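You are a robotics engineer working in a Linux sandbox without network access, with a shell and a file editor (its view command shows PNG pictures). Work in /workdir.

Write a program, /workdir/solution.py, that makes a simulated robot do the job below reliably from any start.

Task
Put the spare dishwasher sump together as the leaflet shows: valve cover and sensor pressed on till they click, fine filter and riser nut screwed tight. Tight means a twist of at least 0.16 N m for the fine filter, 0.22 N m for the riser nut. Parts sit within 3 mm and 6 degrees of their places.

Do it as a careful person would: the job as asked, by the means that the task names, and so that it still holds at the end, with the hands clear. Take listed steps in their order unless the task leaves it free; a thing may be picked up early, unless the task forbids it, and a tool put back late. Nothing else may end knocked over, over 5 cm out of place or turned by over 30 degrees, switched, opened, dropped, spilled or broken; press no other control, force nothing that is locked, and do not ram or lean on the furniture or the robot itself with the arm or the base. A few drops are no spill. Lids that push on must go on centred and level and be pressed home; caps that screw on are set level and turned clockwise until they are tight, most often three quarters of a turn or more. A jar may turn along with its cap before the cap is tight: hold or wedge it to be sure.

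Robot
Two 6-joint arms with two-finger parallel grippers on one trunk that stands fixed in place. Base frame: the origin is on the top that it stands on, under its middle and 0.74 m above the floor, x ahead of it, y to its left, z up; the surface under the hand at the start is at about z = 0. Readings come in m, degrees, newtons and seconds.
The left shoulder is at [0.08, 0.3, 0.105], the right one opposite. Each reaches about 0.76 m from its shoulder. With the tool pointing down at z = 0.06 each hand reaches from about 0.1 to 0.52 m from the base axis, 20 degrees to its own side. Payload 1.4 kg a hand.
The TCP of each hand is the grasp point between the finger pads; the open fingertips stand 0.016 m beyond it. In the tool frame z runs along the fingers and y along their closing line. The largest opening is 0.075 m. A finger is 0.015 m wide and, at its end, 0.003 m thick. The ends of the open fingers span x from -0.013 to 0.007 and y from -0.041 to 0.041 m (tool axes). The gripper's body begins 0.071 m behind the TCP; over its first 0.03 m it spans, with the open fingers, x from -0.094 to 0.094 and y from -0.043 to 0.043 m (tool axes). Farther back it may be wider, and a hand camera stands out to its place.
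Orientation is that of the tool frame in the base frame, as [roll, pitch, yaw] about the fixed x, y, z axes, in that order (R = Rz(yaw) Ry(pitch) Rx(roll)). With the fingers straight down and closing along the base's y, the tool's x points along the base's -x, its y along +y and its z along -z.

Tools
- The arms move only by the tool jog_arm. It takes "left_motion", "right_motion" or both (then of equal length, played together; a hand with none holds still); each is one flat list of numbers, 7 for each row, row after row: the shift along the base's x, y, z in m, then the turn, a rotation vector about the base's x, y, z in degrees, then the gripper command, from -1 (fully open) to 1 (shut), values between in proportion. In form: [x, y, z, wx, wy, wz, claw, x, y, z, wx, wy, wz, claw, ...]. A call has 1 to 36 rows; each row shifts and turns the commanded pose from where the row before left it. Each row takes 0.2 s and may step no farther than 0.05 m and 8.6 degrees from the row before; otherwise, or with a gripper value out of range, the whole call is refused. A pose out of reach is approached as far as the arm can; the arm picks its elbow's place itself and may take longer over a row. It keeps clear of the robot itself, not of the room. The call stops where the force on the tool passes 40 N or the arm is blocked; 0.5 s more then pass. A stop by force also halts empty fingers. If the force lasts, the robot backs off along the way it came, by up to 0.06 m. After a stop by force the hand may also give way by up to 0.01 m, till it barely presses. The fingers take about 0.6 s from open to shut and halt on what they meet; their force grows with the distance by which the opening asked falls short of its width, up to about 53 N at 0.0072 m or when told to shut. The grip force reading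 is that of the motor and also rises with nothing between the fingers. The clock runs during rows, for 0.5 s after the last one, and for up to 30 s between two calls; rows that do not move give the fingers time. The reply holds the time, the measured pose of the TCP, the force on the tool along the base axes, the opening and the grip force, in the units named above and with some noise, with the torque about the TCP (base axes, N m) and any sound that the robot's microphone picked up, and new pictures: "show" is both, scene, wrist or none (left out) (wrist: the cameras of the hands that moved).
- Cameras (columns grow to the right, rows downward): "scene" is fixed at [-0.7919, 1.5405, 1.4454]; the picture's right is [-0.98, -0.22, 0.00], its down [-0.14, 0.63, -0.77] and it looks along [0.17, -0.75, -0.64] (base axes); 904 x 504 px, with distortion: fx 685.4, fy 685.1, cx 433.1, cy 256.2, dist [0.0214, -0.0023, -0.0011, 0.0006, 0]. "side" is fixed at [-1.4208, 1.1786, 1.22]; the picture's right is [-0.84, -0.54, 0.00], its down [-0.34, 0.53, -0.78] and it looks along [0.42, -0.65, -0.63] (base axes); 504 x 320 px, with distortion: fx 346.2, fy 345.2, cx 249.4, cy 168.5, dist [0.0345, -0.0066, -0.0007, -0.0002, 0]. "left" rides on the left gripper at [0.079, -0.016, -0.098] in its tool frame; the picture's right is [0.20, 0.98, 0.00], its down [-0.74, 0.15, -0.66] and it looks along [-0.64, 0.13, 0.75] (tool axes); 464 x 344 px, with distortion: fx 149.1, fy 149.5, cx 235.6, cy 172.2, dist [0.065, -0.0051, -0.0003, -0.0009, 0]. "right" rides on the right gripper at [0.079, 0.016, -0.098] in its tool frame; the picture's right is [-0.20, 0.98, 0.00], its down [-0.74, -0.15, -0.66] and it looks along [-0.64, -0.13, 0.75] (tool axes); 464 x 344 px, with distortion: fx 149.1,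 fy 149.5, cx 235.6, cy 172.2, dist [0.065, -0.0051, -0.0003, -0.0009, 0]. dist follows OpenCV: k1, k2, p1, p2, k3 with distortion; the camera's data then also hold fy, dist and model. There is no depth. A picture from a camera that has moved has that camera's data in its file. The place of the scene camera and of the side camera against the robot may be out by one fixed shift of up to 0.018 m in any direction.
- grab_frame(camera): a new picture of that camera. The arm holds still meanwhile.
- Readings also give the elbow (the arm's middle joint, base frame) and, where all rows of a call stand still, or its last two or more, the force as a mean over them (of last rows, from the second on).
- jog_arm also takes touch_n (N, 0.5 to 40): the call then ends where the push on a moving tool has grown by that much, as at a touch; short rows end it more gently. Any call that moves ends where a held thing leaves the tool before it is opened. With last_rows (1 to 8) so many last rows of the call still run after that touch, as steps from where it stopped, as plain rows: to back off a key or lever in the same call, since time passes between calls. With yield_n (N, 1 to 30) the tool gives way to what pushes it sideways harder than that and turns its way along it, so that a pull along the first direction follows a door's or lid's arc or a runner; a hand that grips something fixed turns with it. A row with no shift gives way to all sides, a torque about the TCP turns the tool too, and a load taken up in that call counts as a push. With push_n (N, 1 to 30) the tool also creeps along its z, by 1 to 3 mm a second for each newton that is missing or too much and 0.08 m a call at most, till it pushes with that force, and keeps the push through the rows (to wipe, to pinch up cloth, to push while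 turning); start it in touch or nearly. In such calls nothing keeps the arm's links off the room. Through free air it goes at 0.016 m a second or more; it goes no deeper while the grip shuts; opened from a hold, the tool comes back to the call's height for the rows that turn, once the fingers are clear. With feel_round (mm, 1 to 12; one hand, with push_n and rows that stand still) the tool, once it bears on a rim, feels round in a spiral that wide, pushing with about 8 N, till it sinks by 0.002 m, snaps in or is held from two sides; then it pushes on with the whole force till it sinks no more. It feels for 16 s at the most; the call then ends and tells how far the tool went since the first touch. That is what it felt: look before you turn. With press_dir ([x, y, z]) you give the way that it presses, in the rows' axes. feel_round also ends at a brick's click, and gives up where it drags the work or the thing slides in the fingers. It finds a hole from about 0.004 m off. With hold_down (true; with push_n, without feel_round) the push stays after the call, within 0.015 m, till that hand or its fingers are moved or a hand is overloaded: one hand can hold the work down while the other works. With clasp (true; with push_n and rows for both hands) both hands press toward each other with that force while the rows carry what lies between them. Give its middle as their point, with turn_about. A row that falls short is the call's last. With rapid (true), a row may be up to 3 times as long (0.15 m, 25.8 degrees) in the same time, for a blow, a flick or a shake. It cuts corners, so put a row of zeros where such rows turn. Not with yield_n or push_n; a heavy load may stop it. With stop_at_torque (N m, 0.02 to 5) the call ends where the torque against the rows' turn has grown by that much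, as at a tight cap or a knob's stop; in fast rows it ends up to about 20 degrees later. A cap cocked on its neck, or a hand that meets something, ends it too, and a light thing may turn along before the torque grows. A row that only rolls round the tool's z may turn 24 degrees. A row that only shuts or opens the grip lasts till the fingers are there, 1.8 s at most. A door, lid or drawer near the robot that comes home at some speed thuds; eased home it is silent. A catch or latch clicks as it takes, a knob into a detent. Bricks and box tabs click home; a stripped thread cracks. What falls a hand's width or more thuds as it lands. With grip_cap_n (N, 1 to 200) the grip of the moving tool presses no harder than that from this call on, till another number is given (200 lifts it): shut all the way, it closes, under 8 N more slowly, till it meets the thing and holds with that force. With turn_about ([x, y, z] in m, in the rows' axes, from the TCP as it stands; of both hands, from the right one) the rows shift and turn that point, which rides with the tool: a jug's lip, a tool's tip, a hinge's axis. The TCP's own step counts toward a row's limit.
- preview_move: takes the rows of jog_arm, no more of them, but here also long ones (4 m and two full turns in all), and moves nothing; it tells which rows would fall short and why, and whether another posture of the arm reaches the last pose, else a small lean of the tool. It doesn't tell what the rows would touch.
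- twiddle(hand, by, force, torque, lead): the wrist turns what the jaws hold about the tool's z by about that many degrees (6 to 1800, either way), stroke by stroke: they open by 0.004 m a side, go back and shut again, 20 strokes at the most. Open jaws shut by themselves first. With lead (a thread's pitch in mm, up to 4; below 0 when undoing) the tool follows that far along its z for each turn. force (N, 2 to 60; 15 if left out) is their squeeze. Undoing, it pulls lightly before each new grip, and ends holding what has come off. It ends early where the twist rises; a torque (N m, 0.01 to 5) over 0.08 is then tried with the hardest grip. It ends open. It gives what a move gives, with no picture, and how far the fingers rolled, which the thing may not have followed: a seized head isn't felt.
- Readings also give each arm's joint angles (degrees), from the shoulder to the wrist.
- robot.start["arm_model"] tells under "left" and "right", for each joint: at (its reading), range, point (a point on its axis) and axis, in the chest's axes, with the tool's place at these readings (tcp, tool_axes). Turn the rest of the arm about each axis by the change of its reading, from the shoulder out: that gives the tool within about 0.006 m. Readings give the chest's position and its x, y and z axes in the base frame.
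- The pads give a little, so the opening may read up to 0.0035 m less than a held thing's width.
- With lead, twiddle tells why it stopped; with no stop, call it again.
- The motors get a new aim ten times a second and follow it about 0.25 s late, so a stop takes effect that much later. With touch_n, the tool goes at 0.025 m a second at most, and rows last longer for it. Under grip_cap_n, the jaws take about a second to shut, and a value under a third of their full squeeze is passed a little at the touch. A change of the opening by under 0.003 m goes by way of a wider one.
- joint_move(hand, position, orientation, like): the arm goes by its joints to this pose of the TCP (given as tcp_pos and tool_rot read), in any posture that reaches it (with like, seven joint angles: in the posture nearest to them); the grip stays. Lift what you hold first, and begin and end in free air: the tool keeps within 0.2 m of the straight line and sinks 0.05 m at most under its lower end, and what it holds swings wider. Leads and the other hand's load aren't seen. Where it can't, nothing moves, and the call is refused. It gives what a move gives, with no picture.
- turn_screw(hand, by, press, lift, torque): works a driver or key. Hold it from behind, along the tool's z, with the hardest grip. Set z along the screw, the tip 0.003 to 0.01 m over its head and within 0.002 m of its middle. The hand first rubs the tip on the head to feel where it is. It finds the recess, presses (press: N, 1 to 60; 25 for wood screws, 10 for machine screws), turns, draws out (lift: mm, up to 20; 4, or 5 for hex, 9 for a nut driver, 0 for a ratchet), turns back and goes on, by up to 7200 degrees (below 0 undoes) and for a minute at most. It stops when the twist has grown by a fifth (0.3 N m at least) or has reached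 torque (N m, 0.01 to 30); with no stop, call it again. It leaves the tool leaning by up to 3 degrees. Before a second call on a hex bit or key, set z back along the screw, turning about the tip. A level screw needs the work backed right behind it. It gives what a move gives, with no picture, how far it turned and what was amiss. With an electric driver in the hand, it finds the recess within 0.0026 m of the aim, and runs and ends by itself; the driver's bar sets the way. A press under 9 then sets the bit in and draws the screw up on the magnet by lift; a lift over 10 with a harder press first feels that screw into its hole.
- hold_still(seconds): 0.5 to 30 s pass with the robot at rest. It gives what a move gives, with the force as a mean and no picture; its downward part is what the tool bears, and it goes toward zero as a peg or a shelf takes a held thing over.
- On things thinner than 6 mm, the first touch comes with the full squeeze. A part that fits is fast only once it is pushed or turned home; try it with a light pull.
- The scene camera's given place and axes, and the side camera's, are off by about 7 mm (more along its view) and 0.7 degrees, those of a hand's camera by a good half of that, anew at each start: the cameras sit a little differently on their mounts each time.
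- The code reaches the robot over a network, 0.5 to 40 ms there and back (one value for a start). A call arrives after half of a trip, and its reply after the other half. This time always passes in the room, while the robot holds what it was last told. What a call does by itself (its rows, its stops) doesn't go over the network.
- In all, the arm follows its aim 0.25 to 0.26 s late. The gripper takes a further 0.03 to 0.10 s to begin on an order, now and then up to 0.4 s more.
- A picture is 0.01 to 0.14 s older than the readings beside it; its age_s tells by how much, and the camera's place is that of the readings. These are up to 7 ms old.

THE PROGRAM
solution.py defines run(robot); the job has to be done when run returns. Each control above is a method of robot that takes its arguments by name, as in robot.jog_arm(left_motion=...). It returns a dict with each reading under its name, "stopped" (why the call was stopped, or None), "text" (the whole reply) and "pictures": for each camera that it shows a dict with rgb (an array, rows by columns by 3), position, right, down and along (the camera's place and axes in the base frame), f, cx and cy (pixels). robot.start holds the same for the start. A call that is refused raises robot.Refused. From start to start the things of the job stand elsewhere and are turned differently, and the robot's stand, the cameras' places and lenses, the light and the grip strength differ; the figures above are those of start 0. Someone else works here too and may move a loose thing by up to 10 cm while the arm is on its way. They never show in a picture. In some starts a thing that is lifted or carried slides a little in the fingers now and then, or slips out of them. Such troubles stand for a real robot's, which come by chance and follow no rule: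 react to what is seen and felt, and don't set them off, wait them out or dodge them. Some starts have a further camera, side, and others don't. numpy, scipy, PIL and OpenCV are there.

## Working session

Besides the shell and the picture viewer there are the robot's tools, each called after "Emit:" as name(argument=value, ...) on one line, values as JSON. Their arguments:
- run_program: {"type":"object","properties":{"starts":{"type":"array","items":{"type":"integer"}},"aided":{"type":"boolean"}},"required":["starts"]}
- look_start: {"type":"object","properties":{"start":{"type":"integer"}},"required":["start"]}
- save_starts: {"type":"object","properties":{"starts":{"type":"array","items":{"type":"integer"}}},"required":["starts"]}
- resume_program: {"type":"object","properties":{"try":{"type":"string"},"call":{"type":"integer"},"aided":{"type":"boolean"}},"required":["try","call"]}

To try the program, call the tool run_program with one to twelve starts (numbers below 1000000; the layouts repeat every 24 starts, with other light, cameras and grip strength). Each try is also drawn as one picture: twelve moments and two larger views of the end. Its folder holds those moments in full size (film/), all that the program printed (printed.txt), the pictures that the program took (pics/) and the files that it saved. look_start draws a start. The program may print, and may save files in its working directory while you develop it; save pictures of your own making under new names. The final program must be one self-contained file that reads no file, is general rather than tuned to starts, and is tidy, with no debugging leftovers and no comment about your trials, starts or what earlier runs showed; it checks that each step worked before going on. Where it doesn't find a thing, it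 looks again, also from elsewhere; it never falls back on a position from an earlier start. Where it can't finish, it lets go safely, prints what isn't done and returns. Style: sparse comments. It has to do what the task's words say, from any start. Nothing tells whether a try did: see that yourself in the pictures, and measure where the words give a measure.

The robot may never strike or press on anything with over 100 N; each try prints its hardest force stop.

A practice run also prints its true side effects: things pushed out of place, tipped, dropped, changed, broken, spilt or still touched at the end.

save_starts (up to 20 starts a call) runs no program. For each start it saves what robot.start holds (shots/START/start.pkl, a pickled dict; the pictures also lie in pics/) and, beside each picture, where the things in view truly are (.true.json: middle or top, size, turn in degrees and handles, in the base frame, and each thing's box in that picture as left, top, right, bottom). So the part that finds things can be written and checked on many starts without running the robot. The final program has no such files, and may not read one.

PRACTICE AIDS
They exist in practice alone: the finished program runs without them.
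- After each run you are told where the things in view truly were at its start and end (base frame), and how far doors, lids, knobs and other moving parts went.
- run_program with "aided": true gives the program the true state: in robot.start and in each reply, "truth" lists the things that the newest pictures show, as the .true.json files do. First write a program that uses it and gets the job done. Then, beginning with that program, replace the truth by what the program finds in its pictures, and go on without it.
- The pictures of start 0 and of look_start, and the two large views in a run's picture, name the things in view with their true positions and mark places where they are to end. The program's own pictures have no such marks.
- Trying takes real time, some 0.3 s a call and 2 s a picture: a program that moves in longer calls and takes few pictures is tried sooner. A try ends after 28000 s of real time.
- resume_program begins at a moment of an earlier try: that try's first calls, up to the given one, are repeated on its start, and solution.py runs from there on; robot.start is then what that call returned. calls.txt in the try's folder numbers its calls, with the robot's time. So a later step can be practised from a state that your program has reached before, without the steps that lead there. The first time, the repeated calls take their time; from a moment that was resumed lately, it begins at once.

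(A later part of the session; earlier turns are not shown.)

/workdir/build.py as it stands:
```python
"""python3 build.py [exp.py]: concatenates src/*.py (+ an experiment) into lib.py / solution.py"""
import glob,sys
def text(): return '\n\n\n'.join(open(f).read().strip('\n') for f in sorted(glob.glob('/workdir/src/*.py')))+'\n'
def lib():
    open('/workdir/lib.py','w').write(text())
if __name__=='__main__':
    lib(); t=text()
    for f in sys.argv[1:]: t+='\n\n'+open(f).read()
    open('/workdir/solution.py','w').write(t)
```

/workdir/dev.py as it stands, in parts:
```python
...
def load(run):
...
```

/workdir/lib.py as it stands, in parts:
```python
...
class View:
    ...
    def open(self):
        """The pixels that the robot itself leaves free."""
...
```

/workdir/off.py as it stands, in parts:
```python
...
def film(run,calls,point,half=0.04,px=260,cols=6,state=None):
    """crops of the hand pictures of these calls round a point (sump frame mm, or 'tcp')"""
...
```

Emit:
resume_program(try="009_start24", call=48, aided=true)

```text
start 24: the program ran to its end; ended at 242 s after 104 calls; force stops 1, the hardest at 40 N; side effects: none; picture: runs/011_start24/film.png
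truly, at the start (base frame, m): spare sump unit middle [0.319, 0.159, 0.041], turned -91.0 degrees; riser seal middle [0.207, 0.387, 0.016], turned -81.0 degrees; sieve plate middle [0.227, 0.458, 0.025], turned 161.0 degrees; coarse strainer middle [0.376, -0.162, 0.029], turned 140.0 degrees; valve cover middle [0.31, -0.104, 0.012], turned 136.0 degrees; water sensor middle [0.107, -0.017, 0.01], turned -61.0 degrees; fine filter middle [0.303, -0.259, 0.034], turned -104.0 degrees; riser nut middle [0.281, -0.165, 0.013], turned 38.0 degrees; red tea towel middle [0.35, -0.327, 0.02], its own corners [[0.226, -0.326, 0.001], [0.316, -0.373, 0.001], [0.474, -0.258, 0.001], [0.396, -0.364, 0.02]], 19% lying open; blue parts tray middle [0.284, 0.399, 0.008], turned -81.0 degrees; beige parts tray middle [0.309, -0.091, 0.007], turned -88.0 degrees; sump leaflet middle [0.61, 0.17, 0.133], turned -91.0 degrees; linen box middle [0.311, 0.156, -0.137], turned 0.0 degrees; green glass cloth middle [0.303, 0.647, 0.022], its own corners [[0.358, 0.699, 0.007], [0.318, 0.6, 0.001], [0.367, 0.617, 0.032], [0.238, 0.773, 0.001]], 25% lying open; new impeller middle [0.361, 0.316, -0.3], turned -90.0 degrees; axle cap middle [0.351, -0.222, -0.301], turned -90.0 degrees
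truly, at the end (base frame, m): spare sump unit middle [0.319, 0.159, 0.041], turned -91.0 degrees; riser seal middle [0.256, 0.372, 0.008], turned -43.0 degrees; sieve plate middle [0.228, 0.459, 0.025], turned 162.0 degrees; coarse strainer middle [0.376, -0.162, 0.029], turned 140.0 degrees; valve cover middle [0.273, 0.148, 0.053], turned 144.0 degrees; water sensor middle [0.27, 0.102, 0.051], turned -34.0 degrees; fine filter middle [0.303, -0.259, 0.034], turned -104.0 degrees; riser nut middle [0.281, -0.165, 0.013], turned 38.0 degrees; red tea towel middle [0.35, -0.327, 0.02], its own corners [[0.226, -0.326, 0.001], [0.316, -0.373, 0.001], [0.474, -0.258, 0.001], [0.396, -0.364, 0.02]], 19% lying open; beige parts tray middle [0.309, -0.091, 0.007], turned -88.0 degrees; blue parts tray middle [0.284, 0.399, 0.008], turned -81.0 degrees; linen box middle [0.311, 0.156, -0.137], turned 0.0 degrees; sump leaflet middle [0.61, 0.17, 0.133], turned -91.0 degrees; drain pump motor middle [0.361, 0.156, -0.271], turned -90.0 degrees; spare spray arm middle [0.181, 0.156, -0.286], turned -90.0 degrees
```

```bash
cd /workdir && sed 's/stopped in row \([0-9]*\) (\(left\|right\) hand): the force on the tool changed.*tool got/TOUCH\1/' runs/011_start24/notes.txt | cut -c1-220;  python3 -c "
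from off import *
L,V,d=film('011_start24',range(49,200),'tcp',0.045,220,8)"
```

```text
50 hover riser seal 0.74 [ 0.1 -0.2 -0.   0.   0.  -0. ]
52 down None [-0.8  0.1 -0.8  1.6  0.9  5.4]
54 grip 0.0072 34.5 [-1.4 -0.7 -1.1 -2.4 10.8 -6.4]
56 inhand 0.03 [-0.2  0.2 -0.1  0.5  8.4 -0. ] 0.007
56 KEEP
58 inhand 0.03 [ 0.2 -0.   0.1 -0.  -4.2  0. ] 0.007
58 sump 1 [-0.5 -1.2  0.1 -0.4  0.1 -3.4]
63 near [ -64.   246.3   11.1  -11.9    4.5 -943.7]
65 in None [ -64.   246.3   14.1  -11.9    4.5 -943.7] [0.  0.3 0.1] []
69 KEEP
69 [0.256, 0.372, 0.008] 0
71 hover valve ball 1 [-0.2 -0.4 -0.   0.  -0.  -0. ]
74 down None [ 0.   0.6 -0.   1.8  0.5  3.6]
75 grip 0.0144 28.3 [ 0.1  0.1  1.5 -0.7  0.4  1.5]
77 inhand 0.88 [-0.   0.   0.1  0.1  0.5 -0. ] 0.0144
77 KEEP
79 inhand 0.88 [ 0.   0.3  0.3  0.4  0.6 -0. ] 0.0144
79 sump 0.98 [-0.1  0.3  0.  -1.5  1.8  1.3]
82 near [ 0.3 -0.   0.   2.   1.7 -5.1]
84 in None [ 1.4 -0.8 -0.4 -5.1 -3.2  1.7] [ 0.  -1.3  3.8] []
88 KEEP
88 [0.273, 0.148, 0.048] 4
90 hover water sensor 0.96 [ 0.1 -0.7 -0.1 -0.  -0.1 -0. ]
93 down None [ 0.2  2.2  0.5 -0.4  1.8  2.2]
97 grip 0.0146 37.8 [-0.6  0.2 -0.  -0.7 -2.  -3. ]
99 inhand 0.78 [-0.9 -0.  -0.3  1.3 -6.4  0. ] 0.0146
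99 KEEP
101 inhand 0.89 [-0.1  0.1  0.1 -1.5 -1.2 -0. ] 0.0146
101 sump 0.97 [-0.1  0.1 -0.2  0.1  2.   1.2]
106 near [ 0.7  0.7  0.1 -1.3 -0.1  4.7]
108 in None [ 0.3 -0.7  2.1 -7.1 -6.3  4.6] [ 0.5 -0.6  0.6] []
110 push 6 [ 0.2 -1.   0.2 -9.6 -6.3  4.5] [ 2.  -2.1  5.4] 0.0146 None []
111 push 12 [  0.4  -0.6  -0.  -15.5 -12.6   2.7] [ 0.5 -1.9  9.8] 0.0146 None []
112 push 20 [  0.3  -0.8  -0.8 -25.1 -22.7   0.7] [ 1.5 -1.2 15.7] 0.0146 None []
113 push 30 [ -0.4   0.2  -2.1 -32.3 -27.8   0.5] [ 0.7 -0.5 26.3] 0.0146 None []
117 KEEP
117 [0.27, 0.102, 0.051] 0
119 hover valve cover 0 [ 0.   0.1  0.  -0.   0.  -0. ]
125 find valve cover (array([ 250.3, -131.7,   12. ]), np.float64(0.0004431471790637748))
127 hover valve cover 0.76 [ 1.1  0.5 -0.1 -0.1 -0.1  0. ]
131 down None [ 1.5  0.2 -0.7  0.  -4.5  0.8]
136 grip 0.0284 36.1 [-0.7 -0.4  1.   0.1  1.8 -2.5]
138 inhand 0.89 [-0.9  0.3  0.2  0.8 12.2 -0. ] 0.0284
138 KEEP
140 inhand 1 [ -0.1  -0.    0.1   0.3 -14.7   0. ] 0.0284
140 sump 0.96 [ 0.   0.3  0.1  1.  -0.2  2.4]
141 near [-0.3  0.1  0.3 -5.7 -0.1 -0.4]
143 in TOUCH2 [-0.8  0.2  6.1 -4.1  0.5 -0.4] [-0.3  0.5  1.2] []
145 push 6 [-0.1 -0.3  5.6 -6.7 -2.4 -0.5] [ 0.2 -0.5  6.7] 0.0284 None []
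146 push 12 [-0.2 -0.6  5.3 -7.3 -0.8 -2.2] [ 1.8 -1.  10.5] 0.0284 None []
147 push 20 [ -0.8  -1.    4.2 -18.4 -10.7  -4.4] [ 0.5  0.4 18.8] 0.0284 None []
148 push 30 [ -0.3   0.3  -0.2 -29.2 -17.  -10.1] [1.  1.  0.1] 0.0284 stopped in row 5 (left hand): the force on the tool passed its limit at 40 N (the readings are from after the stop); the commanded pose is now the me
152 KEEP
152 [0.273, 0.148, 0.053] 0
```

View /workdir/v/a.png

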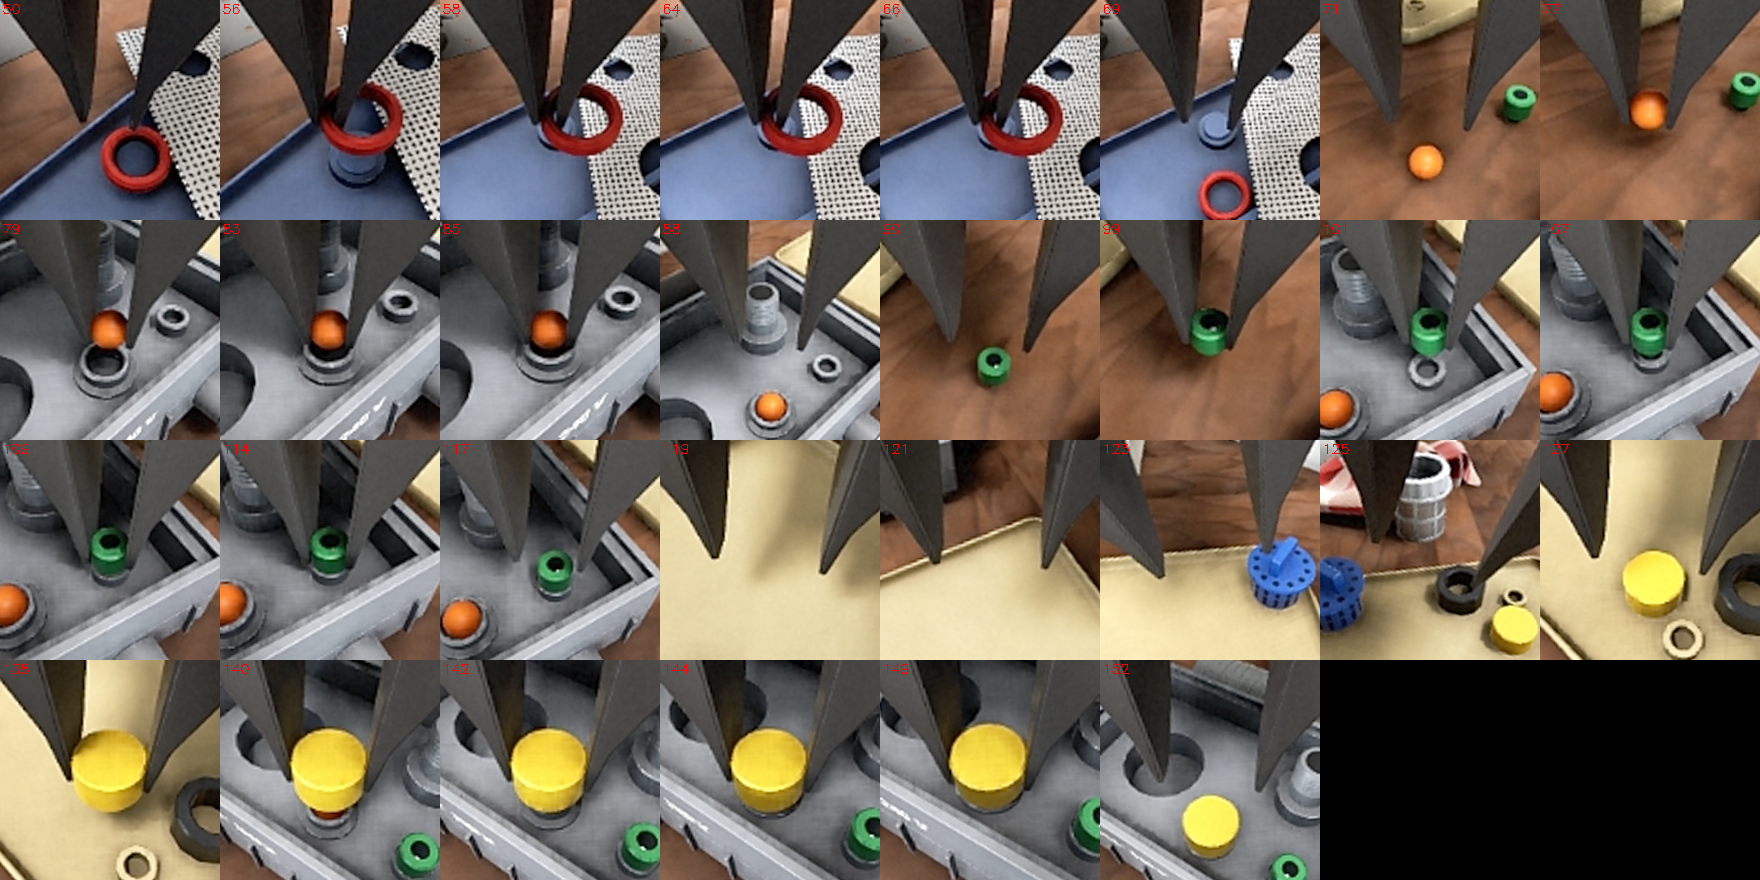

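```bash
cd /workdir && python3 -c "
import pickle
L=pickle.load(open('runs/011_start24/log.pkl','rb'))
base=set(L[1].keys())
for i,r in enumerate(L):
    ex=[l for l in r['text'].split('\n') if not l.startswith(('t:','left_','right_','chest','left joints','right joints'))]
    if ex and i: print(i+48,[e[:260] for e in ex],set(r)-base)
print(base)
for i in list(range(107,118))+list(range(142,153)):
    r=L[i-48]; print(i,r['t'],r['left_tcp_pos'],r['left_contact_force'],[(t['name'][-6:],t['centre'],t['tilt'],t['foot_top_z']) for t in r.get('truth',[]) if t['name'] in ('water sensor','valve cover')] if r.get('pictures') else '')
"
```

```text
57 ['left hand out of reach, approached as far as the arm can: row 6 (row 6: joint 6 at its end (1 is at the shoulder); short by 0.025 m and 5.0 degrees)'] {'left hand out of reach, approached as far as the arm can'}
110 ['heard: snap'] {'heard', 'right_mean force', 'left_mean force'}
143 ["stopped in row 2 (left hand): the force on the tool changed by as much as was asked; the commanded pose now lies on the row's line, as far along as the tool got"] {'stopped in row 2 (left hand)'}
148 ['stops so far: 1, the hardest at 40 N', 'stopped in row 5 (left hand): the force on the tool passed its limit at 40 N (the readings are from after the stop); the commanded pose is now the measured one'] {'stops so far', 'right_mean force', 'left_mean force', 'stopped in row 5 (left hand)'}
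149 ['stops so far: 1, the hardest at 40 N'] {'stops so far', 'right_mean force', 'left_mean force'}
150 ['stops so far: 1, the hardest at 40 N'] {'stops so far', 'right_mean force', 'left_mean force'}
151 ['stops so far: 1, the hardest at 40 N'] {'stops so far'}
152 ['stops so far: 1, the hardest at 40 N'] {'stops so far', 'right_mean force', 'left_mean force'}
{'text', 'right_tcp_pos', 'right_joint angles', 'right_grip_width', 'left_joint angles', 'right_tool_rot', 'chest axes', 't', 'stopped', 'left_tcp_pos', 'right_grip_force', 'pictures', 'left_contact_force', 'truth', 'left_elbow', 'chest position', 'right_elbow', 'left_grip_width', "left joints allow a turn about the tool's z of", 'right_wrist_torque', 'left_grip_force', 'left_wrist_torque', 'left_tool_rot', 'right_contact_force'}
107 177.3 [0.273, 0.1044, 0.0775] [-0.2, -0.1, -0.9] [(' cover', [0.31, -0.104, 0.012], 0, [0.004, 0.021]), ('sensor', [0.27, 0.103, 0.061], 0, [0.051, 0.07])]
108 178.4 [0.2729, 0.1032, 0.0693] [0.5, -0.6, 0.6] 
109 179.2 [0.2728, 0.1032, 0.0693] [-0.1, -0.6, 0.2] [(' cover', [0.31, -0.104, 0.012], 0, [0.004, 0.021]), ('sensor', [0.27, 0.103, 0.052], 0, [0.043, 0.062])]
110 180.7 [0.2728, 0.1028, 0.0674] [2.0, -2.1, 5.4] 
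111 182.3 [0.273, 0.1032, 0.0671] [0.5, -1.9, 9.8] 
112 183.8 [0.273, 0.103, 0.0663] [1.5, -1.2, 15.7] 
113 185.4 [0.2723, 0.1039, 0.0649] [0.7, -0.5, 26.3] 
114 186.1 [0.2723, 0.1038, 0.0649] [0.6, -0.9, 25.3] [(' cover', [0.31, -0.104, 0.012], 0, [0.004, 0.021]), ('sensor', [0.27, 0.102, 0.051], 0, [0.041, 0.06])]
115 187.3 [0.2739, 0.1045, 0.0602] [-0.5, 2.3, 19.9] 
116 189.0 [0.2729, 0.106, 0.0847] [-0.7, 0.9, -0.3] 
117 189.8 [0.2731, 0.1058, 0.0853] [-0.5, 0.0, -0.2] [(' cover', [0.31, -0.104, 0.012], 0, [0.004, 0.021]), ('sensor', [0.27, 0.102, 0.051], 0, [0.041, 0.06])]
142 228.9 [0.2739, 0.1504, 0.0795] [-1.3, -0.4, 0.6] [(' cover', [0.271, 0.148, 0.071], 0, [0.062, 0.079]), ('sensor', [0.27, 0.102, 0.051], 0, [0.041, 0.06])]
143 230.4 [0.2735, 0.1504, 0.0673] [-0.3, 0.5, 1.2] 
144 231.2 [0.2736, 0.1506, 0.0673] [0.9, 0.9, -0.3] [(' cover', [0.271, 0.148, 0.059], 0, [0.05, 0.067]), ('sensor', [0.27, 0.102, 0.051], 0, [0.041, 0.06])]
145 232.8 [0.2742, 0.1498, 0.0668] [0.2, -0.5, 6.7] 
146 234.3 [0.2741, 0.1495, 0.0665] [1.8, -1.0, 10.5] 
147 235.9 [0.2735, 0.1491, 0.0653] [0.5, 0.4, 18.8] 
148 237.2 [0.274, 0.1503, 0.0608] [1.0, 1.0, 0.1] 
149 238.0 [0.2741, 0.1502, 0.0607] [0.2, 0.2, -0.5] [(' cover', [0.273, 0.149, 0.054], 6, [0.044, 0.065]), ('sensor', [0.27, 0.102, 0.051], 0, [0.041, 0.06])]
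150 239.2 [0.2741, 0.1505, 0.059] [-0.4, 0.8, -0.4] 
151 240.9 [0.2743, 0.1508, 0.1157] [-0.9, 0.6, -0.9] 
152 241.7 [0.2744, 0.1508, 0.1157] [0.5, 0.9, 0.0] [(' cover', [0.273, 0.148, 0.053], 0, [0.044, 0.061]), ('sensor', [0.27, 0.102, 0.051], 0, [0.041, 0.06])]
```

```bash
cd /workdir && ls && wc -l src/* && cat build.py exp_common.py exp_ins.py exp4.py
```

```text
build.py
dev.py
exp1.py
exp2.py
exp3.py
exp4.py
exp_common.py
exp_ins.py
explore_base.py
fake.py
fitarm.py
fitarm2.py
geo0.py
geo1.py
geo2.py
geo3.py
geo4.py
grip.pkl
grip0.py
grip1.py
kin0.py
lib.py
mont.py
off.py
outline_check.py
pics
pos.pkl
run_sfm.py
runs
sfm.py
shots
solution.py
src
start0
t1.py
t10.py
t11.py
t2.py
t3.py
t4.py
t5.py
t6.py
t7.py
t8.py
t9.py
tab0.py
v
view_crop.py
  103 src/00_base.py
  116 src/10_linkage.py
  163 src/15_shapes.py
   71 src/17_parts.py
   93 src/20_view.py
   91 src/30_calibrate.py
   89 src/35_fit.py
   90 src/36_find.py
  184 src/40_robot.py
  120 src/50_scene.py
  137 src/60_handling.py
 1257 total
"""python3 build.py [exp.py]: concatenates src/*.py (+ an experiment) into lib.py / solution.py"""
import glob,sys
def text(): return '\n\n\n'.join(open(f).read().strip('\n') for f in sorted(glob.glob('/workdir/src/*.py')))+'\n'
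def lib():
    open('/workdir/lib.py','w').write(text())
if __name__=='__main__':
    lib(); t=text()
    for f in sys.argv[1:]: t+='\n\n'+open(f).read()
    open('/workdir/solution.py','w').write(t)
import pickle,io,os,traceback,time
np.set_printoptions(precision=1,suppress=True,linewidth=170)
SPY=[None]
def note(*a):
    s=SPY[0]; line=' '.join([str(s.base+len(s.log)-1)]+[('%.4g'%x if isinstance(x,float) else str(x)) for x in a]); s.notes.append(line)
class Spy:
    """records every call and reply"""
    def __init__(s,robot): s._r=robot; s.start=robot.start; s.Refused=robot.Refused; s.log=[robot.start]; s.calls=[None]; s.notes=[]; s.base=0; SPY[0]=s
    def __getattr__(s,name):
        def call(**k):
            r=getattr(s._r,name)(**k); s.log.append(r); s.calls.append((name,k)); return r
        return call
    def save(s):
        pickle.dump(s.log,open('log.pkl','wb')); pickle.dump(s.calls,open('calls.pkl','wb')); open('base.txt','w').write(str(s.base)); open('notes.txt','w').write('\n'.join(s.notes)+'\n')
def keep(S):
    d=dict(S.__dict__); d['views']=[]; d['reply']=None; n=SPY[0].base+len(SPY[0].log)-1
    d['arms']=[a.__dict__ for a in S.arms]; d['parts']=[{k:v for k,v in p.__dict__.items() if k in ('pose','done')} for p in S.parts]; d.pop('plate')
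    for k in ('walls','cloths'): d[k]=[h.__dict__ for h in d[k]]
    d['trays']=list(S.trays.values()); d.pop('furniture'); d.pop('robot')
    pickle.dump(d,open('state_%d.pkl'%n,'wb')); note('KEEP')
def back(cls,robot,path):
    d=pickle.load(open(path,'rb')); S=cls.__new__(cls); S.__dict__.update(d); S.robot=robot
    def make(c,x): o=c.__new__(c); o.__dict__.update(x); return o
    S.arms=[make(Arm,x) for x in d['arms']]; S.parts=parts(); S.plate=S.parts[4]
    for p,x in zip(S.parts,d['parts']): p.__dict__.update(x)
    S.walls,S.cloths=[[make(Heap,x) for x in d[k]] for k in ('walls','cloths')]; S.trays={t:T for (p,t),T in zip(TRAYS,d['trays'])}
    S.furniture=[drum(45,(0,900))]+[Solid((20,100),(-105,105),(0,8)).at(frame(a.foot*[0,1,0])) for a in S.arms]
    if robot is not None:
        robot.base=int(path.split('_')[-1][:-4]); S.reply=robot.start
        for a in S.arms: a.note(robot.start)
    return S
def sound(S): return [l for l in S.reply['text'].split('\n') if 'sound' in l.lower() or 'click' in l.lower()]
def over(S,part,put):
    arm=put.arm; home=put.hand@inv(put.hold); lift=part.entry+0.008-home[2,3]
    S.claim(arm,arm.reach(frame(UP*lift)@home@inv(arm.held),put.q)[0]); V=S.snap(arm)
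    S.inspect(arm,part,V); f=fit(SUMP,S.sump,V,ON_TABLE,(4,2,1.5),part.shape.at(arm.pose@arm.held)+[s for p in S.parts if p.pose is not None for s in p.shape.at(p.pose)])
    note('sump',round(f.share,2),1000*offset(S.sump,f.pose))
    home=f.pose@inv(S.sump)@home; return home
def insert(S,part,put):
    arm=put.arm; home=over(S,part,put); hand=home@inv(arm.held); near=frame(UP*(part.entry+0.003-home[2,3]))@hand
    S.glide(arm,near); S.settle(arm,near); note('near',1000*offset(near,arm.pose)); S.snap(arm)
    stop=S.glide(arm,frame(-UP*0.002)@hand,touch_n=7); note('in',stop,1000*offset(hand,arm.pose),arm.force,sound(S)); S.snap(arm)
    return hand
def run(robot):
    robot=Spy(robot); S=back(Handler,robot,'/workdir/runs/009_start24/state_48.pkl')
    try:
        for part in S.parts[:4]:
            for k in range(3):
                pick,put,final=S.plan(part); arm=pick.arm
                if S.pick(part,pick):
                    S.inspect(arm,part,S.snap(arm))
                    if final: break
                    home=put.hand@inv(put.hold); S.claim(arm,arm.reach(frame(UP*HOVER)@put.hand,put.q)[0]); S.glide(arm,frame(-UP*0.002)@put.hand,touch_n=7); S.release(arm,part); S.rise(arm,HOVER)
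            keep(S); hand=insert(S,part,put)
            if part in S.parts[2:]:
                for f in (6,12,20,30):
                    S.jog({arm:arm.still(5)},push_n=f); note('push',f,1000*offset(hand,arm.pose),arm.force,arm.width,S.reply['stopped'],sound(S))
                S.snap(arm)
            S.release(arm,part); S.rise(arm,0.06); S.snap(arm); part.pose=S.sump@part.home; keep(S)
            t={t['name']:t for t in S.reply['truth']}; note(t.get(part.name,{}).get('centre'),t.get(part.name,{}).get('tilt'))
    except Exception: print(traceback.format_exc())
    finally: robot.save()
```

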